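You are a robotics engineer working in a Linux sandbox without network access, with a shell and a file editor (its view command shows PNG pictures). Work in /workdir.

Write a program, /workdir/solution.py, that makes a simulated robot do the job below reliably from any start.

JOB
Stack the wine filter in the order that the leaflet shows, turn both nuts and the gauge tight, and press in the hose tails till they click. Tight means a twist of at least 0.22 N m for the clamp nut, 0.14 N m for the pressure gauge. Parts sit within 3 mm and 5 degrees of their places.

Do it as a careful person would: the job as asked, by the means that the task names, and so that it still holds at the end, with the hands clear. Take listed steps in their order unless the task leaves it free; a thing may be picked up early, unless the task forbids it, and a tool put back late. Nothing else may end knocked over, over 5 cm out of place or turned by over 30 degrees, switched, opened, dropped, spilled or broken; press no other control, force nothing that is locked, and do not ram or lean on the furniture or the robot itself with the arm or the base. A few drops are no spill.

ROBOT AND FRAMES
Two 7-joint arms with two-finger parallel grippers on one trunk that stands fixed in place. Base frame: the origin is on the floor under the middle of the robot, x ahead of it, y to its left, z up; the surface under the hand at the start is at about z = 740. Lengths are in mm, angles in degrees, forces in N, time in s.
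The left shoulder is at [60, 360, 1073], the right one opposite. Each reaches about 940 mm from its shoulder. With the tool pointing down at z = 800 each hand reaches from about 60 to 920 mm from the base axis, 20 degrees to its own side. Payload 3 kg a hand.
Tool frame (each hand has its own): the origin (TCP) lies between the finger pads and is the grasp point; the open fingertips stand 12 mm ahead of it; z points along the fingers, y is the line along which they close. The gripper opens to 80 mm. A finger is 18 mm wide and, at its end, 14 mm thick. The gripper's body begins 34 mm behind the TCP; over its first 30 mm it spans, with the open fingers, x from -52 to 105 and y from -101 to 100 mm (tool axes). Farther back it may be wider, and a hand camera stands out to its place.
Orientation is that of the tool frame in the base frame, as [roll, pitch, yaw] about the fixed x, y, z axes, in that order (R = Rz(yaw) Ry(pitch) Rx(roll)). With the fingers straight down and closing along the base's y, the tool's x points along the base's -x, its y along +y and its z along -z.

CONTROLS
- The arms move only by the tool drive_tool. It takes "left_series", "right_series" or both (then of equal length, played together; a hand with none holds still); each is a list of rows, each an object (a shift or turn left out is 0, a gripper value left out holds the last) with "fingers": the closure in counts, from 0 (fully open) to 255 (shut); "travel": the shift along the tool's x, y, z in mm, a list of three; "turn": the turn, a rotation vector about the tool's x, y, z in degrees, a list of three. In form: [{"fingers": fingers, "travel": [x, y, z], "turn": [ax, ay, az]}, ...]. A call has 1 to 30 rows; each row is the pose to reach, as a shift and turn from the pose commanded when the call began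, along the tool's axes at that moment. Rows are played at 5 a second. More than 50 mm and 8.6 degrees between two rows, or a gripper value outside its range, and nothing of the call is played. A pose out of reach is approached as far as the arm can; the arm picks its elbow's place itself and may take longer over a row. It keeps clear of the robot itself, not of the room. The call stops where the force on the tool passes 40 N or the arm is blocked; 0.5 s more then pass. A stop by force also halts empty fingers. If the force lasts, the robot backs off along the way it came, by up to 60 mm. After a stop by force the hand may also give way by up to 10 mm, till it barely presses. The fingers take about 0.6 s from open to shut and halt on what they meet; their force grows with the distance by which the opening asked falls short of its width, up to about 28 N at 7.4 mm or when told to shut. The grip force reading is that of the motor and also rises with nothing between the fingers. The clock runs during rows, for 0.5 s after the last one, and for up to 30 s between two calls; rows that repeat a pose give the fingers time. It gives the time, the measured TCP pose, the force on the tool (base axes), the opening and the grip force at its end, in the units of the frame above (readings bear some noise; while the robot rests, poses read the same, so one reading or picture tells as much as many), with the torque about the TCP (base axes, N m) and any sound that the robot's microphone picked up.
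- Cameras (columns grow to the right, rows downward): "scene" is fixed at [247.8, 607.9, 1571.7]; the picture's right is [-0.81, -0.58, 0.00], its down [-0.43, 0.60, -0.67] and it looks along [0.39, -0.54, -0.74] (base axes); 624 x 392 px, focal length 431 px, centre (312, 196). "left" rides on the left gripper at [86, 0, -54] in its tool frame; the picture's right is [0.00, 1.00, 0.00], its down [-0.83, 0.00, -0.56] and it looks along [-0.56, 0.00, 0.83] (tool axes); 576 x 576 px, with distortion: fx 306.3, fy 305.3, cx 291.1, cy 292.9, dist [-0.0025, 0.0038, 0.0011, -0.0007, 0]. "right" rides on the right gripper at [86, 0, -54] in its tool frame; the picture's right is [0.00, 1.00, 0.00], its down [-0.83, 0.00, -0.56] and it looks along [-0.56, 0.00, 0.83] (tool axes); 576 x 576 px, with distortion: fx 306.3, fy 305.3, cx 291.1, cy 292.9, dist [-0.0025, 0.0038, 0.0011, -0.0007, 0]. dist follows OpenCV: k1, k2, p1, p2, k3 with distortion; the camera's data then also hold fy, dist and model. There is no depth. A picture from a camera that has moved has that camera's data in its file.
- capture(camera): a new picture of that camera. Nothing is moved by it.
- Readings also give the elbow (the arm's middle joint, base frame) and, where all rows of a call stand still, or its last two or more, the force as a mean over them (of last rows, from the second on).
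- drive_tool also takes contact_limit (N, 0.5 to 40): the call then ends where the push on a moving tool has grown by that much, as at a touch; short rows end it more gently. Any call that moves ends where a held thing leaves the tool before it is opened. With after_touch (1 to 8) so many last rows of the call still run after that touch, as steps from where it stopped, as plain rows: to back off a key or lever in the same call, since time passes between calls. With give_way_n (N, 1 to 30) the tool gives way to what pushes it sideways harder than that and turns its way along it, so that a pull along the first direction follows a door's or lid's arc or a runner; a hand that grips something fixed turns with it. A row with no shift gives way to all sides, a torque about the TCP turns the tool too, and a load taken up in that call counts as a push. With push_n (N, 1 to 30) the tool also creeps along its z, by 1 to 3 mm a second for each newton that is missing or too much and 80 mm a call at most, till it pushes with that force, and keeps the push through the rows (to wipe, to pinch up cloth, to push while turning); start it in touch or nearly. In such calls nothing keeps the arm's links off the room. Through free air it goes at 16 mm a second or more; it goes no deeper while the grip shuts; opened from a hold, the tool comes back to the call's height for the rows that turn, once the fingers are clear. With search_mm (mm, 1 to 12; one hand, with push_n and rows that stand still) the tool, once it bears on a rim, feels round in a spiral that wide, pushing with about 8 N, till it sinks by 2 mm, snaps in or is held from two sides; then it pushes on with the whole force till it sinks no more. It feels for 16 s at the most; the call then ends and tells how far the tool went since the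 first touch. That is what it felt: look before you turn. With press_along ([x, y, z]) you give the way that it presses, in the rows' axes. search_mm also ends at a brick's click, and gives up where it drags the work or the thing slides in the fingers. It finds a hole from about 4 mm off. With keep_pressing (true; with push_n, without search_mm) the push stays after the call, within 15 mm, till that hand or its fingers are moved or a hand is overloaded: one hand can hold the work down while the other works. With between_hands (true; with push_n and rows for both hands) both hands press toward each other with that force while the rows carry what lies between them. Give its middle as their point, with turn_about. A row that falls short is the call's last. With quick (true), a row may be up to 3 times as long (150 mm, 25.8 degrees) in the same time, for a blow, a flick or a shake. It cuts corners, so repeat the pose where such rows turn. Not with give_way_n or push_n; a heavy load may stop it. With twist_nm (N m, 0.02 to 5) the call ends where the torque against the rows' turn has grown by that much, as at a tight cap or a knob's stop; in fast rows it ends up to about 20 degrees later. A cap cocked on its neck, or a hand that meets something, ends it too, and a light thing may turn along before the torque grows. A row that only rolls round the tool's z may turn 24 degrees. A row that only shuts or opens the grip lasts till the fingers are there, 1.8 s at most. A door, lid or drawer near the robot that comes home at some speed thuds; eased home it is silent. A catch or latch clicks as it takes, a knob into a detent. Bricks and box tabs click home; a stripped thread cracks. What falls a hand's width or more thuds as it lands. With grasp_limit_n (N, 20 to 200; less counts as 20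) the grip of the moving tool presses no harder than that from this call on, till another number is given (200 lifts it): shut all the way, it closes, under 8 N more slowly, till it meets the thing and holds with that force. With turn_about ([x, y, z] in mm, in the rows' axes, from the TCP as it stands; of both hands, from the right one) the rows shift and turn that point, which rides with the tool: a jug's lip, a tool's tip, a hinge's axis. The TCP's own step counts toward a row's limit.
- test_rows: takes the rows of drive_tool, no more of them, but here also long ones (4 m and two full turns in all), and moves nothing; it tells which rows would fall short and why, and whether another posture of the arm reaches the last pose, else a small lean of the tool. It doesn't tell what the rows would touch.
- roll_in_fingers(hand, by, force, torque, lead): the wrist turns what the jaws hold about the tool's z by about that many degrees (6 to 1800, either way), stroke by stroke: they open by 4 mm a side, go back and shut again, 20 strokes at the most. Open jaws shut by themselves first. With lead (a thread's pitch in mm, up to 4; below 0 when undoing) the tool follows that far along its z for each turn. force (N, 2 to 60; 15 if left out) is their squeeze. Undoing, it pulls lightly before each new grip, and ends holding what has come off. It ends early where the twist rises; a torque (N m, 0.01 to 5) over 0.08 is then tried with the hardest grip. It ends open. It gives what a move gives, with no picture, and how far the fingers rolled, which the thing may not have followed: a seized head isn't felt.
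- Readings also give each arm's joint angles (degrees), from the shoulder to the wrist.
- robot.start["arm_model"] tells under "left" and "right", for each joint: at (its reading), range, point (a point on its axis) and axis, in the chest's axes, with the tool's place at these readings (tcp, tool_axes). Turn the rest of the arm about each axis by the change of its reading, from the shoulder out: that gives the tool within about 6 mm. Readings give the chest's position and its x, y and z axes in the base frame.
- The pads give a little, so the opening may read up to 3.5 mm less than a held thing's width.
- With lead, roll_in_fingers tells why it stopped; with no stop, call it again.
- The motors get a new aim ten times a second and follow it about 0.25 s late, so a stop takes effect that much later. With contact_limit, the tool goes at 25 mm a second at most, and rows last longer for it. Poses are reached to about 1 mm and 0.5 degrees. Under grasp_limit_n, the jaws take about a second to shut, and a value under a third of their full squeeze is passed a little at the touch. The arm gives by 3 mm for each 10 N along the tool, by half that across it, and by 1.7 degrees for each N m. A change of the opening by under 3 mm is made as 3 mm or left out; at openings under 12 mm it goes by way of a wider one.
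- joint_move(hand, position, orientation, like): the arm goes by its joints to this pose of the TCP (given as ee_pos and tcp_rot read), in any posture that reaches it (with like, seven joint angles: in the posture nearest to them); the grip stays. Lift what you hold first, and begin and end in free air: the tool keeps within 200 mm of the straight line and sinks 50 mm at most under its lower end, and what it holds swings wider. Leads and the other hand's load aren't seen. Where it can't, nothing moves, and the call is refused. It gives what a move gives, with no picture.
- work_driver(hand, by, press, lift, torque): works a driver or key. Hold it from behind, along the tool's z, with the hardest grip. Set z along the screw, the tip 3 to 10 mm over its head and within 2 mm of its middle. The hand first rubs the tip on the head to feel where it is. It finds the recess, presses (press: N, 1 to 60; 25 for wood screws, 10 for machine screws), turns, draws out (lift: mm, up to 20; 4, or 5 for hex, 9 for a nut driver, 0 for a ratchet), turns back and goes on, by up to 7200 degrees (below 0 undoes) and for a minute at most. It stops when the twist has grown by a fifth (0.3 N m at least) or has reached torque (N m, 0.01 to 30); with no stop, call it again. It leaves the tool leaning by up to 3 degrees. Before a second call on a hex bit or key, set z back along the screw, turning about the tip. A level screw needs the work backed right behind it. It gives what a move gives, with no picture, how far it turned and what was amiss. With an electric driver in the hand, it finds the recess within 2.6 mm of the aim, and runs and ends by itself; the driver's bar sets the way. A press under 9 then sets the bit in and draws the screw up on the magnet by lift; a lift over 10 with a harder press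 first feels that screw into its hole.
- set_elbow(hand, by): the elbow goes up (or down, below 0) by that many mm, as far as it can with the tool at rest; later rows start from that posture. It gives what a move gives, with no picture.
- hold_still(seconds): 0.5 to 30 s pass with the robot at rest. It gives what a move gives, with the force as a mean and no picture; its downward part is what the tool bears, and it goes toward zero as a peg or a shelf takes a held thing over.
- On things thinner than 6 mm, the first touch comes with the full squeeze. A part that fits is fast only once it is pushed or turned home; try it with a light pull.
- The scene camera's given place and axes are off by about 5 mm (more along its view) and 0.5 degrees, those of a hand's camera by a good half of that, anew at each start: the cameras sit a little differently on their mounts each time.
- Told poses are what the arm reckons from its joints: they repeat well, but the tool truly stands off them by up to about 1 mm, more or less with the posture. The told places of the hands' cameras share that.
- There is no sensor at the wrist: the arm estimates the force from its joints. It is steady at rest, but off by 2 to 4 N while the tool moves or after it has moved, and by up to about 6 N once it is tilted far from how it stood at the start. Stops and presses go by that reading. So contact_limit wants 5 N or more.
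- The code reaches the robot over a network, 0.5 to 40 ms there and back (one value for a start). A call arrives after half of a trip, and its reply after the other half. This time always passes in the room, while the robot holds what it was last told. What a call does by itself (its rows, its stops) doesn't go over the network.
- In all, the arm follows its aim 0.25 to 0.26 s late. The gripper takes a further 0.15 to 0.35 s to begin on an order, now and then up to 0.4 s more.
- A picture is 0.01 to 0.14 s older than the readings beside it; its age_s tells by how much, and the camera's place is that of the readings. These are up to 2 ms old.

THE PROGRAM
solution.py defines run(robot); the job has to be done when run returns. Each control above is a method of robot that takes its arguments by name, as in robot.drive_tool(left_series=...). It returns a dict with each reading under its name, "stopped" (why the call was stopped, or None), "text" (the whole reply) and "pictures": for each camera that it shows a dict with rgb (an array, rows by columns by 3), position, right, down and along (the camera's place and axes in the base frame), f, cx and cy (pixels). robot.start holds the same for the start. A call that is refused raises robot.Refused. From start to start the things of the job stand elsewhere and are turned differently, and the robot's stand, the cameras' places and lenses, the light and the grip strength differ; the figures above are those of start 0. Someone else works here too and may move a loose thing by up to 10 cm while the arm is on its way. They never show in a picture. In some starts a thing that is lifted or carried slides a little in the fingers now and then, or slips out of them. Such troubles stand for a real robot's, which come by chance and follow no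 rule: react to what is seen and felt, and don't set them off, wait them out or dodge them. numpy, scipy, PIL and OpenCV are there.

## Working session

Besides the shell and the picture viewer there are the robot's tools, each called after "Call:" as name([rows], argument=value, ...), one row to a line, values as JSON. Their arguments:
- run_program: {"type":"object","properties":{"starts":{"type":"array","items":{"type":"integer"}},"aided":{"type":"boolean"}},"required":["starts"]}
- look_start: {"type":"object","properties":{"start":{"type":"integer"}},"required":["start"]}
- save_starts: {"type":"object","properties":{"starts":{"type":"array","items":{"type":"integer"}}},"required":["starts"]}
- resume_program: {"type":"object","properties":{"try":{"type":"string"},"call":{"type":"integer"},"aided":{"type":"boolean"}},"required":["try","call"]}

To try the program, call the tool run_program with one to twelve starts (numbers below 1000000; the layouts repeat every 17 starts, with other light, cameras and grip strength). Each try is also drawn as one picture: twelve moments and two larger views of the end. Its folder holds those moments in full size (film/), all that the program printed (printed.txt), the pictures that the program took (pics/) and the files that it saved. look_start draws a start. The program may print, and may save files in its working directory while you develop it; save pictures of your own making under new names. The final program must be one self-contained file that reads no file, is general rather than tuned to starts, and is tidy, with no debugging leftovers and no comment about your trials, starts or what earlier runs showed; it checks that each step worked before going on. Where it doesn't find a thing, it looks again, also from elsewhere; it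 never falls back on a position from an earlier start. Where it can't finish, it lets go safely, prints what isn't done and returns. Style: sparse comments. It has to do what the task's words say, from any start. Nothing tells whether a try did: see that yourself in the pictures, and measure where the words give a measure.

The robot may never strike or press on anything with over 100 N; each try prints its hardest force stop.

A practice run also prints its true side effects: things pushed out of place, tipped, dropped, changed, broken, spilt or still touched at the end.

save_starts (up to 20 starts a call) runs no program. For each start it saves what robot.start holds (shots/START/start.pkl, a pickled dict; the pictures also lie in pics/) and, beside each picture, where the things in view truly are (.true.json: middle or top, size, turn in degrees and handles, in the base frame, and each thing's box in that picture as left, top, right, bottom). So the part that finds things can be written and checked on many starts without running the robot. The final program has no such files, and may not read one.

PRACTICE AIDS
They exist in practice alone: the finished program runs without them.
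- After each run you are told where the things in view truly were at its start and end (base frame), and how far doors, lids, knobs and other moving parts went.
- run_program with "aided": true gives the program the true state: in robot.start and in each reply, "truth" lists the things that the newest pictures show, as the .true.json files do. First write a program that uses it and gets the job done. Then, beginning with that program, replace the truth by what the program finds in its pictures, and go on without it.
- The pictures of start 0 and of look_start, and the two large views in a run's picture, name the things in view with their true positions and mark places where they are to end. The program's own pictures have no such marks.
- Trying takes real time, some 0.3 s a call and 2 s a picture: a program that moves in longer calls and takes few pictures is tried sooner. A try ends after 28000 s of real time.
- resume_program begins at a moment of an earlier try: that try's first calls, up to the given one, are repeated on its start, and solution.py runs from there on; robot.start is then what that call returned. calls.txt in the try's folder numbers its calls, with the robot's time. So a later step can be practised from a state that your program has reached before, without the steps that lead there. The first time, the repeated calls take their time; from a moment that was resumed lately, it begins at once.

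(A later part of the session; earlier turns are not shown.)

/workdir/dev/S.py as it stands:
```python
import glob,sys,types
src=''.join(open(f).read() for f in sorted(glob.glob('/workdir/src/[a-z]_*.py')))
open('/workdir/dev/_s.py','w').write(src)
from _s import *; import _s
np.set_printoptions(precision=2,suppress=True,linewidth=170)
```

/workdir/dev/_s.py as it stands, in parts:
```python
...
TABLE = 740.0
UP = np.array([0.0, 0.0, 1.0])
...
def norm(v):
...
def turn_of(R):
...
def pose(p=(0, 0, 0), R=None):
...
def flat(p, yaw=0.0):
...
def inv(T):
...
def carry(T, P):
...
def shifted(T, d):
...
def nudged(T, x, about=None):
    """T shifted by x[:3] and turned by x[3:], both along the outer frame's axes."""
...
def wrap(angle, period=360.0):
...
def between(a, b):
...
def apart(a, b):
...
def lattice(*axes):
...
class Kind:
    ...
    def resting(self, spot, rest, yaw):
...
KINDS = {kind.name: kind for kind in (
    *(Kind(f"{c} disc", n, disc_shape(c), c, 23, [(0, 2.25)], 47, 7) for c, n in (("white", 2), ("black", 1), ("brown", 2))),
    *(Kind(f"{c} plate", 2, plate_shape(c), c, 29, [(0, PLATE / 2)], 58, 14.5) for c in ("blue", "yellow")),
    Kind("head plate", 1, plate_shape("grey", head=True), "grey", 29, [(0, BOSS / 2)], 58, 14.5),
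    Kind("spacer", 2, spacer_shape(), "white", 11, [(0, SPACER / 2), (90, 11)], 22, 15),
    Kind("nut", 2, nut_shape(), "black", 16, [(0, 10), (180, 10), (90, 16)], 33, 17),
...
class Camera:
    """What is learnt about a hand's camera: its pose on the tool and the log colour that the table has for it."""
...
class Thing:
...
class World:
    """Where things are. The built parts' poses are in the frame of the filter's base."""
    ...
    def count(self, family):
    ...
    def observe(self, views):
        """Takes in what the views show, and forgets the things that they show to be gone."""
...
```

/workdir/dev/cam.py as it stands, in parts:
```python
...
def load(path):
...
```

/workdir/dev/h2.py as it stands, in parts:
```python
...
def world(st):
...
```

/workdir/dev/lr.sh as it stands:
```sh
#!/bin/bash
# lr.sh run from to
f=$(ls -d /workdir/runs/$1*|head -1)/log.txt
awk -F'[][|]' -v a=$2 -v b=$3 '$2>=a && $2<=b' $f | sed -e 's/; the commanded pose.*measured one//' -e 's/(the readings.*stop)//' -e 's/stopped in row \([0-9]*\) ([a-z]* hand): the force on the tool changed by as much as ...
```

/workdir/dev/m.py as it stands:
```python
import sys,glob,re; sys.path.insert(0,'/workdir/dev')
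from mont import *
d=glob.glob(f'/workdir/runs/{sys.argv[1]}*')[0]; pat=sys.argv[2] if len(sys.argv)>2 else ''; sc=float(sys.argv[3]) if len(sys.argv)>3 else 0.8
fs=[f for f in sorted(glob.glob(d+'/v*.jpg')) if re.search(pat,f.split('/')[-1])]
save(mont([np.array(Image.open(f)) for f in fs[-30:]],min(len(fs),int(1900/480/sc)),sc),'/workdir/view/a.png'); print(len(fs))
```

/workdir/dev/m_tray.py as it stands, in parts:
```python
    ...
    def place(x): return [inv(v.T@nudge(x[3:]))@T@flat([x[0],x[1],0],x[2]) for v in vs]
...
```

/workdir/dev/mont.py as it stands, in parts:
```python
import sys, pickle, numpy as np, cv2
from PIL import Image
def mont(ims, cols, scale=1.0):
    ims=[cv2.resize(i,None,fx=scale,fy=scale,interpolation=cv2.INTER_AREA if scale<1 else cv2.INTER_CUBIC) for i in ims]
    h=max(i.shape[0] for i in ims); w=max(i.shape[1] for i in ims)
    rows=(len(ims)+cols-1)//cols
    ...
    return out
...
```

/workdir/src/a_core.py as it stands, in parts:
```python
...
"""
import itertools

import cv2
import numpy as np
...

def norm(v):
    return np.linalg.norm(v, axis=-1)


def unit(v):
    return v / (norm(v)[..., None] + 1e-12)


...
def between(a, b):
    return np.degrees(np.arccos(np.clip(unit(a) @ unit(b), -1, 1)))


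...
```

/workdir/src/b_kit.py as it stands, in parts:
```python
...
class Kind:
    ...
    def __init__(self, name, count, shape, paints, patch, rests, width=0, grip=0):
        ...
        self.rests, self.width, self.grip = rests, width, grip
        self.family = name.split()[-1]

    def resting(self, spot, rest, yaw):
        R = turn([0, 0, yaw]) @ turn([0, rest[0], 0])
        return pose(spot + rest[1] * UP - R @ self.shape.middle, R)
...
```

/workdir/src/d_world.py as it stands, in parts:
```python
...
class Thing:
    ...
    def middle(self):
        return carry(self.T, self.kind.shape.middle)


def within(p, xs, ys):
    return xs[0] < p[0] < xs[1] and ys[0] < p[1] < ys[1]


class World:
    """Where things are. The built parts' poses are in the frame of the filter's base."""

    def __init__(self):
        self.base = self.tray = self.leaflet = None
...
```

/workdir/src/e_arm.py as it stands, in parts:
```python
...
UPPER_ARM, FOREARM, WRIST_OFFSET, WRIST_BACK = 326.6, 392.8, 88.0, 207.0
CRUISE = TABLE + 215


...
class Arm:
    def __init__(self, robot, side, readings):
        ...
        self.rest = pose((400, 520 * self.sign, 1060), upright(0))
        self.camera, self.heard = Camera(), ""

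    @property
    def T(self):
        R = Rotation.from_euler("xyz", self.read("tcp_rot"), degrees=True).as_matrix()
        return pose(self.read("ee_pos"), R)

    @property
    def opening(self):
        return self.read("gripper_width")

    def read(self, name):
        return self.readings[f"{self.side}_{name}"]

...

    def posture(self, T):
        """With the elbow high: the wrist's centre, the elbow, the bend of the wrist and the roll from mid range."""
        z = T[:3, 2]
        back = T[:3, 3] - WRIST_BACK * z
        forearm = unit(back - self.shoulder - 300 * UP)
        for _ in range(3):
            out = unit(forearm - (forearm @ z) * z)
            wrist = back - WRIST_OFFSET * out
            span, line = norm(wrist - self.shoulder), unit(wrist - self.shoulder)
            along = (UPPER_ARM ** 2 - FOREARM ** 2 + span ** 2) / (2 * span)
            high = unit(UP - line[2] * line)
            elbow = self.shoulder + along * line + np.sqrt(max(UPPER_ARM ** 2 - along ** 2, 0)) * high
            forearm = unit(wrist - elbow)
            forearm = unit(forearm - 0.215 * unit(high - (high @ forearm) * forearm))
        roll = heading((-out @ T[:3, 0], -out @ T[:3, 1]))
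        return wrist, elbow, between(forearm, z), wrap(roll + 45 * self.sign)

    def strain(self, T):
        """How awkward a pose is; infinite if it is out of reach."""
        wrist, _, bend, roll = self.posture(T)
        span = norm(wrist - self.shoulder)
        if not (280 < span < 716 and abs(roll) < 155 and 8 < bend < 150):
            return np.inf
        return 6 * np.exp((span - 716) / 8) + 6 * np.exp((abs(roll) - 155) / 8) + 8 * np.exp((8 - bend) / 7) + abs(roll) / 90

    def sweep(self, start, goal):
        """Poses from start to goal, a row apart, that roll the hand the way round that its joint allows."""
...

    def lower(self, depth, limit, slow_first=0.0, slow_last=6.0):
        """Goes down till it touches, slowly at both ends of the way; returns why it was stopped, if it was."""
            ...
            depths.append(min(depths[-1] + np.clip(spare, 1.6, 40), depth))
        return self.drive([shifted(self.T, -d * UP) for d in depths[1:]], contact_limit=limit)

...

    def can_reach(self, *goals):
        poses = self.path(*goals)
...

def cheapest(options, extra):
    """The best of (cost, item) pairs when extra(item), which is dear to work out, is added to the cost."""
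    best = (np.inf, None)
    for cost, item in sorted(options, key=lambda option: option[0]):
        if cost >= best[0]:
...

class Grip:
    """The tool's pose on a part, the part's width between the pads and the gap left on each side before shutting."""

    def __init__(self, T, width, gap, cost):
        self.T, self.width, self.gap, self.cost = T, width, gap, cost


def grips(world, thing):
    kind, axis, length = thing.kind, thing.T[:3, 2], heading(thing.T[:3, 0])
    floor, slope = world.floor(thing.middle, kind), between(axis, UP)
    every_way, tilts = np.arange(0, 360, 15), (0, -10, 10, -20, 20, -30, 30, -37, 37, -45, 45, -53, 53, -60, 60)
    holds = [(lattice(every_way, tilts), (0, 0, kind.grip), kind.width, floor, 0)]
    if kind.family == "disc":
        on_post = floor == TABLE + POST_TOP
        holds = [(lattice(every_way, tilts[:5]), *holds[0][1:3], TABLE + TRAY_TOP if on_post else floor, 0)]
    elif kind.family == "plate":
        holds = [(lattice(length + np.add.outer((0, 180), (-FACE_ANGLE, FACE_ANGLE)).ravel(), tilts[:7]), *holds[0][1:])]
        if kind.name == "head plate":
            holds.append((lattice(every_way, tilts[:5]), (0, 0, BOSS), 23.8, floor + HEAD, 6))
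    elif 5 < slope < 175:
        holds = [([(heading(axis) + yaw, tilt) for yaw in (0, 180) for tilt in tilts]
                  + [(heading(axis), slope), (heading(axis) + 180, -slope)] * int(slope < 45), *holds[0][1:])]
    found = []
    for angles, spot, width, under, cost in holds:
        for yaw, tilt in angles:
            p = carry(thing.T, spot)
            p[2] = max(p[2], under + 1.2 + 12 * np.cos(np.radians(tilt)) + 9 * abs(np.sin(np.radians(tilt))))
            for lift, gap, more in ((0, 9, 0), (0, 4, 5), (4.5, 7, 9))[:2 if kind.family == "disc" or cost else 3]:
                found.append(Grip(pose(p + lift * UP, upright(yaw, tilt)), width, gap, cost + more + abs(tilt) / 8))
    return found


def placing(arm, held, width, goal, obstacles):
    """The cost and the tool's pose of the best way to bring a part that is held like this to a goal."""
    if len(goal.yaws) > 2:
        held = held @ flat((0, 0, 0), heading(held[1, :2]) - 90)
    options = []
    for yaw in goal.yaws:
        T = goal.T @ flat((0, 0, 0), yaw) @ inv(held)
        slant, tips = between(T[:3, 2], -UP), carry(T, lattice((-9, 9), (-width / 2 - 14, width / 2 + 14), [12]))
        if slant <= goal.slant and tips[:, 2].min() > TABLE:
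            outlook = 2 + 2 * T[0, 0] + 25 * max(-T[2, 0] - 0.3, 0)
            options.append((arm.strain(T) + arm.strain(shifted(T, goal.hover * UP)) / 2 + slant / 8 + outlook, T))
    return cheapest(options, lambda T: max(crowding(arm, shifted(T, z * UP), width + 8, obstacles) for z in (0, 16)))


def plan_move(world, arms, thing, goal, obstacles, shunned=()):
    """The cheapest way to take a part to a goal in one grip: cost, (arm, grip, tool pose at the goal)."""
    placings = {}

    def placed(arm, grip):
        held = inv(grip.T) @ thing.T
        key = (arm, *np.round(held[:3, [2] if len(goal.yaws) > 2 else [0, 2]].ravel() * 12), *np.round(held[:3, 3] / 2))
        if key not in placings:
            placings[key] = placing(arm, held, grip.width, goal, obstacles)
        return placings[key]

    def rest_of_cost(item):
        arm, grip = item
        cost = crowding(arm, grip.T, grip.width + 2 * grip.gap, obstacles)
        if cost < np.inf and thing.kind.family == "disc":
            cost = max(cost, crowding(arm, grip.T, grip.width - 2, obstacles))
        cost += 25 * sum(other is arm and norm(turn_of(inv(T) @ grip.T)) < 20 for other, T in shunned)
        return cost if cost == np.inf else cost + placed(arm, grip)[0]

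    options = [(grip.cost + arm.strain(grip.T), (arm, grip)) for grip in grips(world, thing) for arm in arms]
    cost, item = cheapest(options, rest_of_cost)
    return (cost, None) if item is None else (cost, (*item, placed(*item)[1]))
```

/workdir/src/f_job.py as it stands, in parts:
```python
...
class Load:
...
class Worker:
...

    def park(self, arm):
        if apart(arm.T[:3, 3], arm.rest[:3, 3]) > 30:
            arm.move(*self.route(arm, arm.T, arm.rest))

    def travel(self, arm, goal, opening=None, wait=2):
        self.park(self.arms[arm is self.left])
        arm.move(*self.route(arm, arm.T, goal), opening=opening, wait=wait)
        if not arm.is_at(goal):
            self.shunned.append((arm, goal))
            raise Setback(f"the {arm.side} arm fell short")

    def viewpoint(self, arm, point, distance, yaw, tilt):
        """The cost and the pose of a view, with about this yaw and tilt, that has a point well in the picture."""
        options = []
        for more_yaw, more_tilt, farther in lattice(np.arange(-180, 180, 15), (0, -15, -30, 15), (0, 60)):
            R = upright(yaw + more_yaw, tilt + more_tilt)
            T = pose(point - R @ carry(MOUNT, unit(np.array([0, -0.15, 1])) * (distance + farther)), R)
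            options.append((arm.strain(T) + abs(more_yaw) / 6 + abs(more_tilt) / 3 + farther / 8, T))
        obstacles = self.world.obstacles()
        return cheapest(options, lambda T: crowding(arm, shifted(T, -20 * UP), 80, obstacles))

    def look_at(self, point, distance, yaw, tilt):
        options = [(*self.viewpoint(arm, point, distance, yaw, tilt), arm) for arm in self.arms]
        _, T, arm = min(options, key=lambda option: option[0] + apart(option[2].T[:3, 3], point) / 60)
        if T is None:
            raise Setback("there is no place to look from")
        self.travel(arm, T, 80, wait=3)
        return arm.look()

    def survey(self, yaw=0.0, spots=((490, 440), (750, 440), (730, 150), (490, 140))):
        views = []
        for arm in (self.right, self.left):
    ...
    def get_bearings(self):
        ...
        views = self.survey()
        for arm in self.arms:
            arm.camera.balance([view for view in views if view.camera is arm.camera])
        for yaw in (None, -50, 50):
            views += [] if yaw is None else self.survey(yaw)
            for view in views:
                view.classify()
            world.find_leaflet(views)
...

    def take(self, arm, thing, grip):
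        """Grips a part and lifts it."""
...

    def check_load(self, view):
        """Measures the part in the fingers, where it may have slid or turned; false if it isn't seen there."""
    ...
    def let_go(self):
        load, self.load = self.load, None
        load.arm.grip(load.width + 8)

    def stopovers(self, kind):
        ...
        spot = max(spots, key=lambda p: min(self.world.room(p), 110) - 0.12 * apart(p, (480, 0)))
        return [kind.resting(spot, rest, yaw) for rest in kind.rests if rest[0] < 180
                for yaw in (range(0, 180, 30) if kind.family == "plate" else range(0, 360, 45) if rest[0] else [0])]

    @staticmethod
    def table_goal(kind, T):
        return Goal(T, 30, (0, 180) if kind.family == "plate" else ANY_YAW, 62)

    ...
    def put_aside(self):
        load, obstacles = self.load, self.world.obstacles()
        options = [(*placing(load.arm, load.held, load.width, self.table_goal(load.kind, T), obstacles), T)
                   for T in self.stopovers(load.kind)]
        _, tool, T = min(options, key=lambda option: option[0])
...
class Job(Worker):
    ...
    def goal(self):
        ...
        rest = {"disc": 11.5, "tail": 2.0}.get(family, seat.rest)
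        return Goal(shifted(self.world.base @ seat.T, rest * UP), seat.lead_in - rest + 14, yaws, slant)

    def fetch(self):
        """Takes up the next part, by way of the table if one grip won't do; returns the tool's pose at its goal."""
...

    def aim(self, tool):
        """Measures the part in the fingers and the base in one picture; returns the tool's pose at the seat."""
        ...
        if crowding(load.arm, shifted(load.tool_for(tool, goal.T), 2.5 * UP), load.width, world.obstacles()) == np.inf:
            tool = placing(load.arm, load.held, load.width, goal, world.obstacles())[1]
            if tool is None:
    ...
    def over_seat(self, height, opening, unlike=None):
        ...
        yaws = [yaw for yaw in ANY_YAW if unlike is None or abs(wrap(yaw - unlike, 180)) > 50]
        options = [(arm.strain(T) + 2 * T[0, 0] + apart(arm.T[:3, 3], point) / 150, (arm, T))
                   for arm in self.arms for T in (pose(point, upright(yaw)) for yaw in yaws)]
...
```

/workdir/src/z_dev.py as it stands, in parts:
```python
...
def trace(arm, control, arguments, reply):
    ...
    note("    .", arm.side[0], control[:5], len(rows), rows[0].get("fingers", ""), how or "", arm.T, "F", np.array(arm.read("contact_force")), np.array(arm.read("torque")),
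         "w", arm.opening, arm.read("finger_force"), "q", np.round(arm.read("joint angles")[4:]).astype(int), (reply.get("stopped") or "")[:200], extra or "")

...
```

```bash
cd /workdir; cp -r src /tmp/src_023; python - <<'E'
import re
p='src/e_arm.py'; s=open(p).read()
a=s.index('class Grip:'); b=s.index('def placing(')
s=s[:a]+'''class Grip:
    """An arm's way to take a part. The hold is a spot on the part, its width there and the height of what is under
    the fingertips. The tool may stand higher, skew to the part, along from the spot, or aside with the jaws wide."""

    def __init__(self, arm, thing, hold, yaw, tilt, lift, gap, skew=0, along=0, aside=0):
        self.arm, self.thing, (self.spot, self.width, self.under) = arm, thing, hold
        self.yaw, self.tilt, self.lift, self.gap, self.skew, self.along, self.aside = yaw, tilt, lift, gap, skew, along, aside
        self.cost = abs(tilt) / 8 + 1.8 * lift + 9 - gap + abs(skew) / 2.5 + abs(along) + 8 * abs(aside)
        self.cost += 6 * (self.width != thing.kind.width)
        self.T = self.opening = self.away = self.trouble = None

    def aim(self, thing):
        """Sets the tool's pose and its opening for the part as it has been measured."""
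        swing = wrap(thing.heading - self.thing.heading, 180) * self.thing.points
        R, p = upright(self.yaw + self.skew + swing, self.tilt), carry(thing.T, self.spot)
        sides = (carry(thing.T, thing.kind.shape.points) - p) @ R[:, 1] if self.skew else (-self.width / 2, self.width / 2)
        needed = np.ptp(sides) + 2 * self.gap
        self.opening = 80 if self.aside else min(needed, 80)
        p = p + R[:, 1] * (max(sides) + min(sides) + self.aside * (80 - needed)) / 2 + self.along * np.cross(UP, R[:, 1])
        p[2] = max(p[2], self.under + 1.2 + 12 * abs(R[2, 2]) + 9 * abs(R[2, 0])) + self.lift
        self.T = pose(p, R)

    def held(self, tool, T):
        """The part's pose in the tool's frame once the fingers have pushed it straight and to their middle."""
        held = inv(tool) @ nudged(T, np.r_[np.zeros(5), self.skew], carry(T, self.spot))
        return shifted(held, (0, -carry(held, self.spot)[1], 0))

    def assess(self, obstacles):
        """How hard the part is to get at like this, coming from above or along the fingers."""
        if self.trouble is None:
            self.aim(self.thing)
            self.trouble = self.arm.strain(self.T)
            for opening, weight in ((self.opening, 0.7), (self.width - 2, 0.3)):
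                if self.trouble < np.inf:
                    self.trouble += weight * crowding(self.arm, self.T, opening, obstacles)
            if self.trouble < np.inf:
                cost, self.away = cheapest([(0, UP), (3, -self.T[:3, 2])], lambda away: max(
                    crowding(self.arm, shifted(self.T, d * away), self.opening, obstacles) for d in (30, 65, STAND_OFF)))
                self.trouble += cost
        return self.trouble


def grips(world, arms, thing, rough=False):
    """The grips that hold a part well, or else those that only serve to shift it from an awkward place."""
    kind, slope, floor = thing.kind, between(thing.T[:3, 2], UP), world.floor(thing.middle, thing.kind)
    every_way, tilts = np.arange(0, 360, 15), (0, -10, 10, -20, 20, -30, 30, -37, 37, -45, 45, -53, 53, -60, 60)
    hold, fits, lengthwise = ((0, 0, kind.grip), kind.width, floor), [(0, 9), (0, 4), (4.5, 7), (4.5, 4)], thing.heading + np.array([0, 180])
    if kind.family == "disc":
        under = TABLE + TRAY_TOP if floor == TABLE + POST_TOP else floor
        ways = [((*hold[:2], under), lattice(every_way, tilts[:5]), fits[:2])] * (not rough)
    elif kind.family == "plate":
        ways = [(hold, lattice(np.add.outer(lengthwise, (-FACE_ANGLE, FACE_ANGLE)).ravel(), tilts[:7]), fits),
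                (((0, 0, BOSS), 23.8, floor + HEAD), lattice(every_way, tilts[:5]), fits[:2] * (kind.name == "head plate"))] * (not rough)
    elif not rough:
        angles = lattice(lengthwise if thing.points else every_way, tilts).tolist()
        ways = [(hold, angles + [(lengthwise[0], slope), (lengthwise[1], -slope)] * int(5 < slope < 45), fits)]
    elif thing.points:
        offsets = lattice((0, -15, 15, -30, 30, -45, 45, -55, 55), (0, -6, 6, -12, 12), (0, -1, 1))
        ways = [(((0, 0, kind.core), *hold[1:]), lattice(lengthwise, tilts), [(*fit, *offset) for fit in ((0, 5), (4.5, 4)) for offset in offsets]),
                ((kind.shape.middle, kind.shape.hi[2], floor), lattice(lengthwise + 90, tilts), fits)]
    else:
        ways = [(hold, lattice(every_way, tilts), [(*fit, 0, 0, aside) for fit in fits[1::2] for aside in (-1, 1)])]
    return [Grip(arm, thing, hold, *angle, *fit) for hold, angles, fits in ways for angle in angles for fit in fits for arm in arms]


'''+s[b:]
a=s.index('def placing(')
s=s[:a]+'''def placing(arm, held, width, goal, obstacles):
    """The cost and the tool's pose of the best way to bring a part that is held like this to a goal."""
    if len(goal.yaws) > 2:
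        held = held @ flat((0, 0, 0), heading(held[1, :2]) - 90)
    options = []
    for yaw in goal.yaws:
        T = goal.T @ flat((0, 0, 0), yaw) @ inv(held)
        slant, tips = between(T[:3, 2], -UP), carry(T, lattice((-9, 9), (-width / 2 - 14, width / 2 + 14), [12]))
        if slant <= goal.slant and tips[:, 2].min() > TABLE:
            outlook = 2 + 2 * T[0, 0] + 25 * max(-T[2, 0] - 0.3, 0)
            options.append((arm.strain(T) + arm.strain(shifted(T, goal.hover * UP)) / 2 + arm.distaste(T) + slant / 8 + outlook, T))
    return cheapest(options, lambda T: max(crowding(arm, shifted(T, z * UP), width + 8, obstacles) for z in (0, 16)))


def plan_move(choices, goal, obstacles):
    """The cheapest way to take a part to a goal in one of these grips: cost, grip and the tool's pose at the goal."""
    placings = {}

    def placed(grip):
        held = grip.held(grip.T, grip.thing.T)
        key = (grip.arm, *np.round(held[:3, [2] if len(goal.yaws) > 2 else [0, 2]].ravel() * 12), *np.round(held[:3, 3] / 2))
        if key not in placings:
            placings[key] = placing(grip.arm, held, grip.width, goal, obstacles)
        return placings[key]

    def rest_of_cost(grip):
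        if grip.T is None:
            grip.aim(grip.thing)
        if grip.trouble == np.inf or grip.arm.strain(grip.T) == np.inf:
            grip.trouble = np.inf
            return np.inf
        return placed(grip)[0] + (placed(grip)[0] < np.inf and grip.assess(obstacles) + grip.arm.distaste(grip.T))

    cost, grip = cheapest([(grip.cost, grip) for grip in choices], rest_of_cost)
    return cost, grip, grip and placed(grip)[1]
'''
s=s.replace("CRUISE = TABLE + 215\n","CRUISE, STAND_OFF = TABLE + 215, 115.0\n")
s=s.replace('''        self.camera, self.heard = Camera(), ""
''','''        self.camera, self.heard, self.shunned = Camera(), "", []
''')
s=s.replace('''    def sweep(self, start, goal):''','''    def distaste(self, T):
        """A cost for poses like those that have gone wrong before."""
        return 40 * sum(apart(T[:3, 3], other[:3, 3]) < 100 and norm(turn_of(inv(other) @ T)) < 20 for other in self.shunned)

    def sweep(self, start, goal):''')
s=s.replace('''    def lower(self, depth, limit, slow_first=0.0, slow_last=6.0):''','''    def lower(self, depth, limit, slow_first=0.0, slow_last=6.0, up=UP):''')
s=s.replace("shifted(self.T, -d * UP) for d in depths[1:]","shifted(self.T, -d * up) for d in depths[1:]")
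s=s.replace('''    def can_reach(self, *goals):''','''    @property
    def twisted(self):
        return abs(self.read("joint angles")[2]) > 45

    def untwist(self):
        """Goes to the rest pose by the joints, into the plain posture with the elbow high."""
        like = [-self.sign * heading(self.rest[:3, 3] - self.shoulder), -30, 0, 140, 0, 70, self.sign * self.posture(self.rest)[3] - 45]
        self.call("joint_move", hand=self.side, position=self.rest[:3, 3].tolist(), like=[float(angle) for angle in like],
                  orientation=Rotation.from_matrix(self.rest[:3, :3]).as_euler("xyz", degrees=True).tolist())

    def can_reach(self, *goals):''')
open(p,'w').write(s)

p='src/d_world.py'; s=open(p).read()
s=s.replace('''        return carry(self.T, self.kind.shape.middle)
''','''        return carry(self.T, self.kind.shape.middle)

    @property
    def points(self):
        """Whether it has a way along the table, as a plate has, or a round part on its side."""
        return self.kind.family == "plate" or self.kind.family != "disc" and 20 < between(self.T[:3, 2], UP) < 160

    @property
    def heading(self):
        return heading(self.T[:3, 0 if self.kind.family == "plate" else 2])
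''',1)
open(p,'w').write(s)

p='src/b_kit.py'; s=open(p).read()
s=s.replace('''        self.family = name.split()[-1]
''','''        self.family = name.split()[-1]
        widest = max(shape.solids, key=lambda solid: solid.hi[0])
        self.core = (widest.lo[2] + widest.hi[2]) / 2
''')
open(p,'w').write(s)
E
grep -n "shunned" src/f_job.py
```

```text
27:        self.world, self.load, self.shunned = World(), None, []
52:            self.shunned.append((arm, goal))
193:            self.shunned.append((arm, grip.T))
205:            self.shunned.append((arm, grip.T))
317:            plans = [(*plan_move(world, self.arms, thing, goal, world.obstacles(thing), self.shunned), thing) for thing in things]
325:                            first, way_there = plan_move(world, self.arms, other, self.table_goal(kind, T), obstacles, self.shunned)
336:                self.shunned.append((arm, grip.T))
577:            earlier, self.kind, self.shunned = self.seat, KINDS[name], []
```

```bash
cd /workdir; python - <<'E'
p='src/e_arm.py'; s=open(p).read()
def rep(a,b,n=1):
    global s
    assert s.count(a)>=1,a
    s=s.replace(a,b)
rep('''    def __init__(self, arm, thing, hold, yaw, tilt, lift, gap, skew=0, along=0, aside=0):
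        self.arm, self.thing, (self.spot, self.width, self.under) = arm, thing, hold
''','''    def __init__(self, arm, thing, obstacles, hold, yaw, tilt, lift, gap, skew=0, along=0, aside=0):
        self.arm, self.thing, self.obstacles, (self.spot, self.width, self.under) = arm, thing, obstacles, hold
''')
rep("        self.T = self.opening = self.away = self.trouble = None\n","        self.T = self.opening = self.away = None\n")
a=s.index("    def assess(self"); b=s.index("def grips(")
s=s[:a]+'''    @cached_property
    def strain(self):
        self.aim(self.thing)
        return self.arm.strain(self.T) + self.arm.distaste(self.T)

    @cached_property
    def crowding(self):
        """How near other things are to the hand, whether it comes from above or along its fingers."""
        there = crowding(self.arm, self.T, self.opening, self.obstacles)
        if there == np.inf:
            return np.inf
        coming, self.away = cheapest([(0, UP), (3, -self.T[:3, 2])], lambda away: max(
            crowding(self.arm, shifted(self.T, d * away), self.opening, self.obstacles) for d in (30, 65, STAND_OFF)))
        return coming + max(there, crowding(self.arm, self.T, self.width - 2, self.obstacles))


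'''+s[b:]
rep("def grips(world, arms, thing, rough=False):","def grips(world, arms, thing, obstacles, rough=False):")
rep("    return [Grip(arm, thing, hold, *angle, *fit) for hold, angles, fits in ways for angle in angles for fit in fits for arm in arms]",
    "    return [Grip(arm, thing, obstacles, hold, *angle, *fit)\n            for hold, angles, fits in ways for angle in angles for fit in fits for arm in arms]")
rep("def plan_move(choices, goal, obstacles):","def plan_move(choices, goal):")
rep("placing(grip.arm, held, grip.width, goal, obstacles)","placing(grip.arm, held, grip.width, goal, grip.obstacles)")
a=s.index("        if grip.T is None:"); b=s.index("    cost, grip = cheapest([(grip.cost")
s=s[:a]+'''        if grip.strain == np.inf or placed(grip)[0] == np.inf:
            return np.inf
        return grip.strain + grip.crowding + placed(grip)[0]

'''+s[b:]
open(p,'w').write(s)

p='src/a_core.py'; s=open(p).read()
rep("import itertools\n","import itertools\nfrom functools import cached_property\n")
open(p,'w').write(s)

p='src/f_job.py'; s=open(p).read()
rep("self.world, self.load, self.shunned = World(), None, []","self.world, self.load = World(), None")
a=s.index("    def park(self, arm):"); b=s.index("    def viewpoint(")
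s=s[:a]+'''    def park(self, arm):
        if apart(arm.T[:3, 3], arm.rest[:3, 3]) > 30:
            arm.move(*self.route(arm, arm.T, arm.rest))
        if arm.twisted:
            arm.untwist()

    def make_way(self, arm, *goals):
        """Parks the other arm, and gets this one into a posture from which it can follow a way through the goals."""
        self.park(self.arms[arm is self.left])
        if arm.twisted and not self.load and apart(arm.T[:3, 3], goals[0][:3, 3]) > 100:
            self.park(arm)
        for again in (False, True):
            way_points = [arm.T]
            for goal in goals:
                way_points += self.route(arm, way_points[-1], goal)
            if len(way_points) == 2 or arm.can_reach(*way_points[1:]):
                return True
            if not again:
                self.park(arm)
                arm.untwist()
        arm.shunned += goals
        return False

    def travel(self, arm, goal, opening=None, wait=2):
        if self.make_way(arm, goal):
            arm.move(*self.route(arm, arm.T, goal), opening=opening, wait=wait)
        if not arm.is_at(goal):
            arm.shunned.append(goal)
            raise Setback(f"the {arm.side} arm fell short")

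'''+s[b:]
rep("options.append((arm.strain(T) + abs(more_yaw) / 6","options.append((arm.strain(T) + arm.distaste(T) + abs(more_yaw) / 6")
a=s.index("    def take(self, arm, thing, grip):"); b=s.index("    def check_load(")
s=s[:a]+'''    def take(self, grip):
        """Looks at a part once more and grips it."""
        world, arm, kind, away = self.world, grip.arm, grip.thing.kind, grip.away
        self.travel(arm, shifted(grip.T, STAND_OFF * away), grip.opening)
        views = [arm.look()]
        world.observe(views)
        thing = min(world.loose + [Thing(kind, pose())], key=lambda t: apart(t.middle, grip.thing.middle) + 99 * (t.kind is not kind))
        if apart(thing.middle, grip.thing.middle) > 12 or between(thing.T[:3, 2], grip.thing.T[:3, 2]) > 30:
            raise Setback(f"the {kind.name} isn't where it was")
        grip.aim(thing)
        if crowding(arm, grip.T, grip.opening - 4, world.obstacles(thing)) == np.inf:
            raise Setback(f"something is in the way of the {kind.name}")
        arm.way_out = arm.T
        arm.move(shifted(grip.T, 42 * away), opening=grip.opening, wait=2)
        views.append(arm.look())
        there = self.size_up(thing, views)
        world.loose.remove(thing)
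        if not there:
            raise Setback(f"the {kind.name} has moved")
        grip.aim(thing)

        def depth():
            return (arm.T[:3, 3] - grip.T[:3, 3]) @ away

        arm.move(shifted(grip.T, 24 * away), wait=1)
        if grip.gap < 7 or kind.family == "disc":
            arm.shift(0.7 * (grip.T[:3, 3] - arm.T[:3, 3]) + 0.5 * depth() * away, wait=1)
        if arm.lower(depth(), 8, slow_last=3, up=away) and depth() > 2.5:
            arm.shunned.append(grip.T)
            raise Setback(f"the fingers met something over the {kind.name}")
        held = grip.held(arm.T, thing.T)
        arm.grip(grip.width - 4 if kind.family == "disc" else 0)
        if abs(arm.opening - grip.width + 1) > (1.8 if kind.family == "disc" else 3.5):
            arm.grip(grip.opening)
            arm.shunned += [grip.T] * bool(grip.skew or grip.along)
            raise Setback(f"the fingers missed the {kind.name}")
        self.load = Load(arm, kind, held, grip.width)
        if away is not UP:
            arm.move(arm.way_out)
        arm.way_out = None

'''+s[b:]
rep('''        return [kind.resting(spot, rest, yaw) for rest in kind.rests if rest[0] < 180
                for yaw in (range(0, 180, 30) if kind.family == "plate" else range(0, 360, 45) if rest[0] else [0])]''',
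'''        return [kind.resting(spot, rest, yaw) for rest in kind.rests
                for yaw in (range(0, 180, 30) if kind.family == "plate" else range(0, 360, 45) if rest[0] % 180 else [0])]''')
a=s.index("    def fetch(self):"); b=s.index("    def aim(self, tool):")
s=s[:a]+'''    def plan(self, things):
        """The best grip, the tool's pose at its goal, and the stopover if the part has to go by way of the table."""
        world, kind, goal = self.world, self.kind, self.goal()
        choices = [grip for thing in things for grip in grips(world, self.arms, thing, world.obstacles(thing))]
        best = (*plan_move(choices, goal), None)
        if best[0] > 45:
            choices += [grip for thing in things for grip in grips(world, self.arms, thing, world.obstacles(thing), rough=True)]
            obstacles = [(shape, T) for shape, T in world.obstacles() if shape is not kind.shape]
            options = [(10 + min(plan_move(grips(world, self.arms, Thing(kind, T), obstacles), goal)[0], 150), T)
                       for T in self.stopovers(kind)]
            cost, stopover = cheapest(options, lambda T: plan_move(choices, self.table_goal(kind, T))[0])
            if cost < best[0]:
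                best = (cost, *plan_move(choices, self.table_goal(kind, stopover))[1:], stopover)
        note("PLAN", kind.name, best[0], *((best[1].arm.side, best[1].T, {k: round(float(v), 1) for k, v in vars(best[1]).items() if k in ("width", "lift", "gap", "skew", "along", "aside", "opening")}, best[1].away, best[2]) if best[1] else (things[0].T,)), "stopover", best[3])  #D
        return best[1:]

    def fetch(self):
        """Takes up the next part; returns the tool's pose at its goal."""
        world, kind = self.world, self.kind
        for _ in range(5):
            self.seek(kind, self.last_seen)
            things = [thing for thing in world.loose if thing.kind is kind]
            things = [thing for thing in things if apart(thing.middle, world.base[:3, 3]) < 80] or things
            grip, tool, stopover = self.plan(things)
            self.last_seen = (grip.thing if grip else things[0]).middle
            if grip is None:
                world.loose.remove(things[0])
                raise Setback(f"there is no way to get at the {kind.name}")
            if self.make_way(grip.arm, grip.T, shifted(tool, 30 * UP)):
                self.take(grip)
                self.seat.handled, self.seat.released = True, False
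                if stopover is None:
                    return tool
                self.set_down(tool, stopover)
        raise Setback(f"the arms can't reach the {kind.name}")

'''+s[b:]
rep('''            earlier, self.kind, self.shunned = self.seat, KINDS[name], []
''','''            earlier, self.kind, self.left.shunned, self.right.shunned = self.seat, KINDS[name], [], []
''')
rep('''        for arm in self.arms:
            if arm.T[2, 3] < CRUISE - 10:
''','''        for arm in self.arms:
            if arm.way_out is not None:
                poses, arm.way_out = arm.path(arm.way_out), None
                arm.drive(poses)
            if arm.T[2, 3] < CRUISE - 10:
''')
rep("options = [(arm.strain(T) + 2 * T[0, 0] + apart","options = [(arm.strain(T) + arm.distaste(T) + 2 * T[0, 0] + apart")
open(p,'w').write(s)
p='src/e_arm.py'; s=open(p).read()
rep('''self.camera, self.heard, self.shunned = Camera(), "", []''','''self.camera, self.heard, self.shunned, self.way_out = Camera(), "", [], None''')
open(p,'w').write(s)
p='src/z_dev.py'; s=open(p).read()
rep('arm.read("joint angles")[4:]','arm.read("joint angles")')
open(p,'w').write(s)
E
cd dev; cat > h3.py <<'E'
from rv import *
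import time,_s
_s._log=sys.stdout
class R: start={}
L=pickle.load(open('layouts.pkl','rb'))
for k in map(int,sys.argv[1:]):
    st=L[k]; j=Job(R); w=j.world; w.base,w.tray,w.leaflet=st['base'],st['tray'],st['leaflet']
    w.loose=[Thing(KINDS[n],T,m) for n,T,m in st['loose'] if 'tail' in n]
    for n in LEAFLET_ORDER[:15]: w.built.append(Thing(KINDS[n],Seat(w,KINDS[n]).T))
    for n in LEAFLET_ORDER[15:]:
        j.kind=KINDS[n]; j.seat=Seat(w,j.kind); t=[t for t in w.loose if t.kind is j.kind]; t0=time.time()
        print(k,end=' '); j.plan(t); print('     ',round(time.time()-t0),'s')
        w.loose.remove(t[0]); w.built.append(Thing(j.kind,j.seat.T))
E
(python h3.py 3 9 13 > /tmp/o1 &  python h3.py 7 6 0 > /tmp/o2; wait); cat /tmp/o1 /tmp/o2 | sed -e "s/'//g" -e 's/  */ /g' | cut -c1-250
```

```text
3 [0|0] PLAN red tail 25.87 right [ 848.84 -278.17 756.09]y42.7l[ 20.36 -22.04] {width: 21.6, lift: 0.0, gap: 9.0, skew: 0.0, along: 0.0, aside: 0.0, opening: 39.6} [0. 0. 1.] [544.01 155.98 786.68]y135.1l[-42.42 -42.53] stopover None
 4 s
3 [0|0] PLAN green tail 115.18 right [891.15 -96.8 760.55]y-129.4l[ 34.79 -28.54] {width: 21.6, lift: 4.5, gap: 4.0, skew: 55.0, along: -12.0, aside: -1.0, opening: 80.0} [-0.45 -0.55 0.71] [388.09 11.91 760.55]y135.0l[-31.82 -31.82] stopover [382.32
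 128 s
9 [0|0] PLAN red tail 76.98 right [ 925.72 -283.29 756.05]y153.8l[-19.88 -40.37] {width: 21.6, lift: 0.0, gap: 5.0, skew: 30.0, along: 0.0, aside: 1.0, opening: 80.0} [0. 0. 1.] [436.57 3.43 756.05]y135.0l[-31.82 -31.82] stopover [422.32 17.68 750.8 
 99 s
9 [0|0] PLAN green tail 24.09 left [ 426.32 -211.32 756.09]y-90.5l[-30. 0.26] {width: 21.6, lift: 0.0, gap: 9.0, skew: 0.0, along: 0.0, aside: 0.0, opening: 39.6} [0. 0. 1.] [595.04 -6.48 787.7 ]y-112.4l[ 55.69 -22.67] stopover None
 11 s
13 [0|0] PLAN red tail 43.94 right [815.24 -82.46 754.58]y63.0l[ 8.91 -4.54] {width: 50.0, lift: 0.0, gap: 9.0, skew: 0.0, along: 0.0, aside: 0.0, opening: 68.0} [0. 0. 1.] [400.96 0.96 754.33]y45.0l[-7.88 7.88] stopover [382.32 17.68 750.8 ]r[ 35.18
 117 s
13 [0|0] PLAN green tail 27.35 right [ 682.88 -426.28 756.09]y-33.5l[-16.56 -25.01] {width: 21.6, lift: 0.0, gap: 9.0, skew: 0.0, along: 0.0, aside: 0.0, opening: 39.6} [0. 0. 1.] [542.81 48.46 786.48]y179.8l[ -0.13 -60.01] stopover None
 4 s
7 [0|0] PLAN red tail 37.07 right [ 652.73 -517.27 760.59]y-9.6l[ -5.02 -29.58] {width: 21.6, lift: 4.5, gap: 7.0, skew: 0.0, along: 0.0, aside: 0.0, opening: 35.6} [0. 0. 1.] [545.36 10.85 787.1 ]y105.0l[-57.95 -15.53] stopover None
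 5 s
7 [0|0] PLAN green tail 41.51 right [ 777.17 -473.34 760.59]y67.6l[ 27.74 -11.42] {width: 21.6, lift: 4.5, gap: 4.0, skew: 0.0, along: 0.0, aside: 0.0, opening: 29.6} [0. 0. 1.] [ 538.14 -102.61 787.11]y-180.0l[ 0.01 -59.97] stopover None
 7 s
6 [0|0] PLAN red tail 43.18 left [717.96 35.71 754.58]y-177.3l[-0.47 9.99] {width: 21.6, lift: 0.0, gap: 9.0, skew: 0.0, along: 0.0, aside: 0.0, opening: 39.6} [0. 0. 1.] [400.71 -0.71 754.58]y135.0l[7.07 7.07] stopover [382.32 17.68 750.8 ]r[ 35.18 
 146 s
6 [0|0] PLAN green tail 26.41 right [ 671.21 -476.44 756.09]y34.7l[ 17.09 -24.66] {width: 21.6, lift: 0.0, gap: 9.0, skew: 0.0, along: 0.0, aside: 0.0, opening: 39.6} [0. 0. 1.] [542.39 -51.87 787.24]y-179.9l[ 0.16 -59.98] stopover None
 6 s
0 [0|0] PLAN red tail 23.60 right [ 520.56 -285.27 756.09]y-163.2l[-8.66 28.72] {width: 21.6, lift: 0.0, gap: 9.0, skew: 0.0, along: 0.0, aside: 0.0, opening: 39.6} [0. 0. 1.] [595.57 7.81 787.46]y112.6l[-55.39 -23.17] stopover None
 5 s
0 [0|0] PLAN green tail 32.60 right [ 859.1 -478.01 756.09]y-73.0l[-28.69 -8.76] {width: 21.6, lift: 0.0, gap: 9.0, skew: 0.0, along: 0.0, aside: 0.0, opening: 39.6} [0. 0. 1.] [ 592.59 -101.09 787.45]y-179.8l[ 0.16 -60.09] stopover None
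 4 s
```

```bash
cd /workdir; python - <<'E'
p='src/e_arm.py'; s=open(p).read()
def rep(a,b):
    global s
    assert s.count(a)>=1,a
    s=s.replace(a,b)
a=s.index("def cheapest("); b=s.index("class Grip:")
s=s[:a]+'''def cheapest(options, *extras):
    """The best of (cost, item) pairs when each extra(item), which is dear to work out, is added to the cost."""
    best = (np.inf, None)
    for cost, item in sorted(options, key=lambda option: option[0]):
        if cost >= best[0]:
            break
        for extra in extras:
            cost += extra(item) if cost < best[0] else 0
        if cost < best[0]:
            best = (cost, item)
    return best


class Goal:
    """Where a part is to be let go: its pose, the height over that from which it is lowered, the turns about its
    axis that will do, and how far the tool may slant."""

    def __init__(self, T, hover, yaws, slant, obstacles):
        self.poses = np.array([T @ flat((0, 0, 0), yaw) for yaw in yaws])
        self.hover, self.slant, self.obstacles, self.known = hover, slant, obstacles, {}

    def placing(self, arm, held, width):
        """The cost and the tool's pose of the best way to bring a part here that is held like this."""
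        if len(self.poses) > 2:
            held = held @ flat((0, 0, 0), heading(held[1, :2]) - 90 if abs(held[1, 2]) < 0.7 else heading(held[2, :2]))
        key = (arm, *np.round(held[:3, :3].ravel() * 12), *np.round(held[:3, 3] / 2))
        if key not in self.known:
            T = self.poses @ inv(held)
            tips = lattice((-9, 9), (-width / 2 - 14, width / 2 + 14), [12]) @ T[:, 2, :3].T + T[:, 2, 3]
            T = T[(between(T[:, :3, 2], -UP) <= self.slant) & (tips.min(0) > TABLE)]
            outlook = between(T[:, :3, 2], -UP) / 8 + 2 + 2 * T[:, 0, 0] + 25 * np.maximum(-T[:, 2, 0] - 0.3, 0)
            costs = arm.strain(T) + arm.strain(pose(self.hover * UP) @ T) / 2 + outlook
            self.known[key] = cheapest(zip(costs, T), arm.distaste, lambda T: max(
                crowding(arm, shifted(T, z * UP), width + 8, self.obstacles) for z in (0, 16)))
        return self.known[key]

    def plan(self, choices):
        """The cheapest of these grips to bring a part here in: cost, grip and the tool's pose here."""
        def placed(grip):
            return self.placing(grip.arm, grip.held(grip.T, grip.thing.T), grip.width)

        cost, grip = cheapest([(grip.cost, grip) for grip in choices],
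                              lambda grip: grip.strain, lambda grip: placed(grip)[0], lambda grip: grip.crowding)
        return cost, grip, grip and placed(grip)[1]


'''+s[b:s.index("\n\ndef placing(")]+"\n\n"
a=s.index("    def posture(self, T):"); b=s.index("    def distaste(")
s=s[:a]+'''    def posture(self, T):
        """With the elbow high: the wrist's centre, the elbow, the bend of the wrist and the roll from mid range."""
        z = T[..., :3, 2]
        back = T[..., :3, 3] - WRIST_BACK * z
        forearm = back - self.shoulder - 300 * UP
        for _ in range(3):
            out = square_to(forearm, z)
            wrist = back - WRIST_OFFSET * out
            span, line = norm(wrist - self.shoulder)[..., None], unit(wrist - self.shoulder)
            along, high = (UPPER_ARM ** 2 - FOREARM ** 2 + span ** 2) / (2 * span), square_to(UP, line)
            elbow = self.shoulder + along * line + np.sqrt(np.maximum(UPPER_ARM ** 2 - along ** 2, 0)) * high
            forearm = unit(wrist - elbow)
            forearm = forearm - 0.215 * square_to(high, forearm)
        roll = heading([-(out * T[..., :3, i]).sum(-1) for i in (0, 1)])
        return wrist, elbow, between(forearm, z), wrap(roll + 45 * self.sign)

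    def strain(self, T):
        """How awkward poses are; infinite where out of reach."""
        wrist, _, bend, roll = self.posture(T)
        span = norm(wrist - self.shoulder)
        fits = (280 < span) & (span < 716) & (abs(roll) < 155) & (8 < bend) & (bend < 150)
        cost = 6 * np.exp((span - 716) / 8) + 6 * np.exp((abs(roll) - 155) / 8) + 8 * np.exp((8 - bend) / 7) + abs(roll) / 90
        return np.where(fits, cost, np.inf)[()]

'''+s[b:]
open(p,'w').write(s)

p='src/a_core.py'; s=open(p).read()
rep("def norm(v):\n    return np.linalg.norm(v, axis=-1)","def norm(v):\n    return np.sqrt(np.square(v).sum(-1))")
rep("    return np.degrees(np.arccos(np.clip(unit(a) @ unit(b), -1, 1)))\n","""    return np.degrees(np.arccos((unit(a) * unit(b)).sum(-1)))


def square_to(v, axis):
    return unit(v - (v * axis).sum(-1, keepdims=True) * axis)
""")
rep("def unit(v):\n    return v / (norm(v)[..., None] + 1e-12)","def unit(v):\n    return v / (norm(v)[..., None] * (1 + 1e-14) + 1e-12)")
rep("def unit(v):\n    return v / (norm(v)[..., None] * (1 + 1e-14) + 1e-12)","def unit(v):\n    return v / (norm(v)[..., None] + 1e-12)")
rep("np.arccos((unit(a) * unit(b)).sum(-1))","np.arccos(np.clip((unit(a) * unit(b)).sum(-1), -1, 1))")
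open(p,'w').write(s)

p='src/f_job.py'; s=open(p).read()
rep('''    @staticmethod
    def table_goal(kind, T):
        return Goal(T, 30, (0, 180) if kind.family == "plate" else ANY_YAW, 62)''','''    def table_goal(self, kind, T):
        return Goal(T, 30, (0, 180) if kind.family == "plate" else ANY_YAW, 62, self.world.obstacles())''')
rep('''        load, obstacles = self.load, self.world.obstacles()
        options = [(*placing(load.arm, load.held, load.width, self.table_goal(load.kind, T), obstacles), T)
                   for T in self.stopovers(load.kind)]''','''        load = self.load
        options = [(*self.table_goal(load.kind, T).placing(load.arm, load.held, load.width), T) for T in self.stopovers(load.kind)]''')
rep('''        return Goal(shifted(self.world.base @ seat.T, rest * UP), seat.lead_in - rest + 14, yaws, slant)''',
'''        obstacles = [(shape, T) for shape, T in self.world.obstacles() if shape is not self.kind.shape or apart(T[:3, 3], self.world.base[:3, 3]) > 80]
        return Goal(shifted(self.world.base @ seat.T, rest * UP), seat.lead_in - rest + 14, yaws, slant, obstacles)''')
rep("best = (*plan_move(choices, goal), None)","best = (*goal.plan(choices), None)")
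rep('''            options = [(10 + min(plan_move(grips(world, self.arms, Thing(kind, T), obstacles), goal)[0], 150), T)
                       for T in self.stopovers(kind)]
            cost, stopover = cheapest(options, lambda T: plan_move(choices, self.table_goal(kind, T))[0])
            if cost < best[0]:
                best = (cost, *plan_move(choices, self.table_goal(kind, stopover))[1:], stopover)''',
'''            options = [(10 + min(goal.plan(grips(world, self.arms, Thing(kind, T), obstacles))[0], 150), T) for T in self.stopovers(kind)]
            for second, T in sorted(options, key=lambda option: option[0]):
                first, grip, tool = self.table_goal(kind, T).plan(choices, best[0] - second)
                if grip:
                    best = (first + second, grip, tool, T)''')
rep("tool = placing(load.arm, load.held, load.width, goal, world.obstacles())[1]","tool = goal.placing(load.arm, load.held, load.width)[1]")
open(p,'w').write(s)
p='src/e_arm.py'; s=open(p).read()
rep("def cheapest(options, *extras):","def cheapest(options, *extras, under=np.inf):")
rep("    best = (np.inf, None)\n    for cost, item in sorted(options","    best = (under, None)\n    for cost, item in sorted(options")
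rep("def plan(self, choices):","def plan(self, choices, under=np.inf):")
rep("lambda grip: placed(grip)[0], lambda grip: grip.crowding)","lambda grip: placed(grip)[0], lambda grip: grip.crowding, under=under)")
open(p,'w').write(s)
E
cd dev; (python -m cProfile -s cumtime h3.py 3 > /tmp/o1 &  python h3.py 6 13 > /tmp/o2; wait); (head -32 /tmp/o1; cat /tmp/o2) | sed -e "s/'//g" -e 's/  */ /g' | cut -c1-150
```

```text
3 [0|0] PLAN red tail 25.87 right [ 848.84 -278.17 756.09]y42.7l[ 20.36 -22.04] {width: 21.6, lift: 0.0, gap: 9.0, skew: 0.0, along: 0.0, aside: 0.0, 
 4 s
3 [0|0] PLAN green tail 115.18 right [891.15 -96.8 760.55]y-129.4l[ 34.79 -28.54] {width: 21.6, lift: 4.5, gap: 4.0, skew: 55.0, along: -12.0, aside: 
 49 s
 17476811 function calls (17459557 primitive calls) in 54.313 seconds

 Ordered by: cumulative time

 ncalls tottime percall cumtime percall filename:lineno(function)
 406/1 0.004 0.000 54.353 54.353 {built-in method builtins.exec}
 1 0.009 0.009 54.353 54.353 h3.py:1(<module>)
 2 0.004 0.002 53.708 26.854 _s.py:1454(plan)
 20 0.031 0.002 53.464 2.673 _s.py:1046(plan)
 655/20 0.150 0.000 53.432 2.672 _s.py:1010(cheapest)
 4733 0.009 0.000 43.648 0.009 _s.py:1048(placed)
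 9501 8.122 0.001 43.506 0.005 _s.py:994(crowding)
 48192 0.407 0.000 43.449 0.001 {built-in method builtins.max}
 4733 0.102 0.000 43.367 0.009 _s.py:1031(placing)
 4584 0.008 0.000 42.653 0.009 _s.py:1042(<lambda>)
 13752 0.057 0.000 42.633 0.003 _s.py:1042(<genexpr>)
 1491791 0.568 0.000 15.215 0.000 {method sum of numpy.ndarray objects}
 1777150 14.987 0.000 14.987 0.000 {method reduce of numpy.ufunc objects}
 1491791 0.349 0.000 14.647 0.000 _methods.py:49(_sum)
 112763 0.275 0.000 13.831 0.000 _s.py:193(distance)
 250520 5.951 0.000 12.715 0.000 _s.py:127(distance)
 21443 0.026 0.000 9.564 0.000 functools.py:1009(__get__)
 21240 0.035 0.000 8.539 0.000 _s.py:1083(strain)
 31949 1.803 0.000 7.166 0.000 _s.py:873(posture)
 22448 0.229 0.000 5.193 0.000 _s.py:889(strain)
 94380 4.523 0.000 4.547 0.000 _s.py:250(side)
 21240 0.376 0.000 3.623 0.000 _s.py:1067(aim)
 588150 1.369 0.000 3.344 0.000 _s.py:25(unit)
6 [0|0] PLAN red tail 43.18 left [717.96 35.71 754.58]y-177.3l[-0.47 9.99] {width: 21.6, lift: 0.0, gap: 9.0, skew: 0.0, along: 0.0, aside: 0.0, openi
 52 s
6 [0|0] PLAN green tail 26.41 right [ 671.21 -476.44 756.09]y34.7l[ 17.09 -24.66] {width: 21.6, lift: 0.0, gap: 9.0, skew: 0.0, along: 0.0, aside: 0.0
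 7 s
13 [0|0] PLAN red tail 43.84 right [815.24 -82.46 754.58]y63.0l[ 8.91 -4.54] {width: 50.0, lift: 0.0, gap: 9.0, skew: 0.0, along: 0.0, aside: 0.0, ope
 39 s
13 [0|0] PLAN green tail 27.35 right [ 682.88 -426.28 756.09]y-33.5l[-16.56 -25.01] {width: 21.6, lift: 0.0, gap: 9.0, skew: 0.0, along: 0.0, aside: 0
 3 s
```

```bash
cd /workdir; grep -h "calibrated" runs/023_*/log.txt | sed 's/.*calibrated//; s/base.*\] \[0/[0/' | cut -c1-100 | sort | awk '{print}' | grep -E "0\.[0-6][0-9]? " | grep -E "\[0\.[0-9 .]*0\.[0-6]" | tail -8; dev/lr.sh 023_start128 29 39 190 | head -12; python dev/m.py 023_start128 '_39_cal' 0.75
```

```text
 left [ 0.81 -1.37 -1.66] [-0.12 -0.27  0.32] [0.77 0.81 0.53 0.76 0.74]
 left [ 3.14 -2.32 -4.03] [-0.34  0.24  0.28] [0.77 0.84 0.55 0.79 0.78]
 right [ 2.61  0.23 -1.04] [ 0.17 -0.19 -0.25] [0.87 0.77 0.46 0.78 0.74]
 right [ 3.16  0.5  -1.81] [ 0.16 -0.29 -0.1 ] [0.87 0.8  0.4  0.81 0.85]
 right [ 4.81 -2.13 -6.07] [ 0.1  -0.08  0.06] [0.72 0.7  0.63 0.75 0.76]
 right [ 5.14 -3.62 -6.53] [-0.09 -0.15 -0.27] [0.76 0.83 0.26 0.81 0.66]
 right [-0.87 -1.73 -3.68] [-0.15 -0.27 -0.19] [0.86 0.84 0.57 0.79 0.83]
 right [0.72 0.37 5.76] [-0.05 -0.11  0.19] [0.84 0.81 0.57 0.72 0.77]
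[29|51] . l drive 18 [ 399.6 520. 1058.7]y-0.1l[-0.1 -0.2] F [-1. -1.3 0.6] w 79.90 0.10 q [ 28 66 -49] 
[30|55] . r drive 19 [580.7 101.1 929.1]y-39.9l[-12.74 -15.55] F [-0.2 -0.2 1.1] w 79.90 0.20 q [-39 59 107] 
[32|58] . r drive 12 [665.3 46.9 945.2]y-9.8l[ 2.65 14.76] F [ 1.6 -0.7 1.1] w 79.90 0.10 q [-16 82 49] 
[34|62] . r drive 16 [548.4 -17.5 902.3]y35.1l[ 19.92 -28.53] F [ 0.2 -0.6 1.7] w 79.90 0.10 q [-94 -9 87] 
[36|66] . r drive 16 [646.7 73.4 944.8]y80.1l[-14.68 2.56] F [ 2.3 -2.3 2.8] w 79.90 0.10 q [-37 87 -28] 
[38|70] . r drive 13 [689.3 -14.3 928.6]y125.4l[16.42 11.42] F [ 1.1 -2.1 0.6] w 79.90 0.10 q [-26 66 -87] 
[39|70] calibrated right [ 3.16 0.5 -1.81] [ 0.16 -0.29 -0.1 ] base [661.96 50.39 741.3 ]r[0.12 0.06 0.09] [0.87 0.8 0.4 0.81 0.85]
[39|70] SETBACK the filter's base moved while it was being measured
5
```

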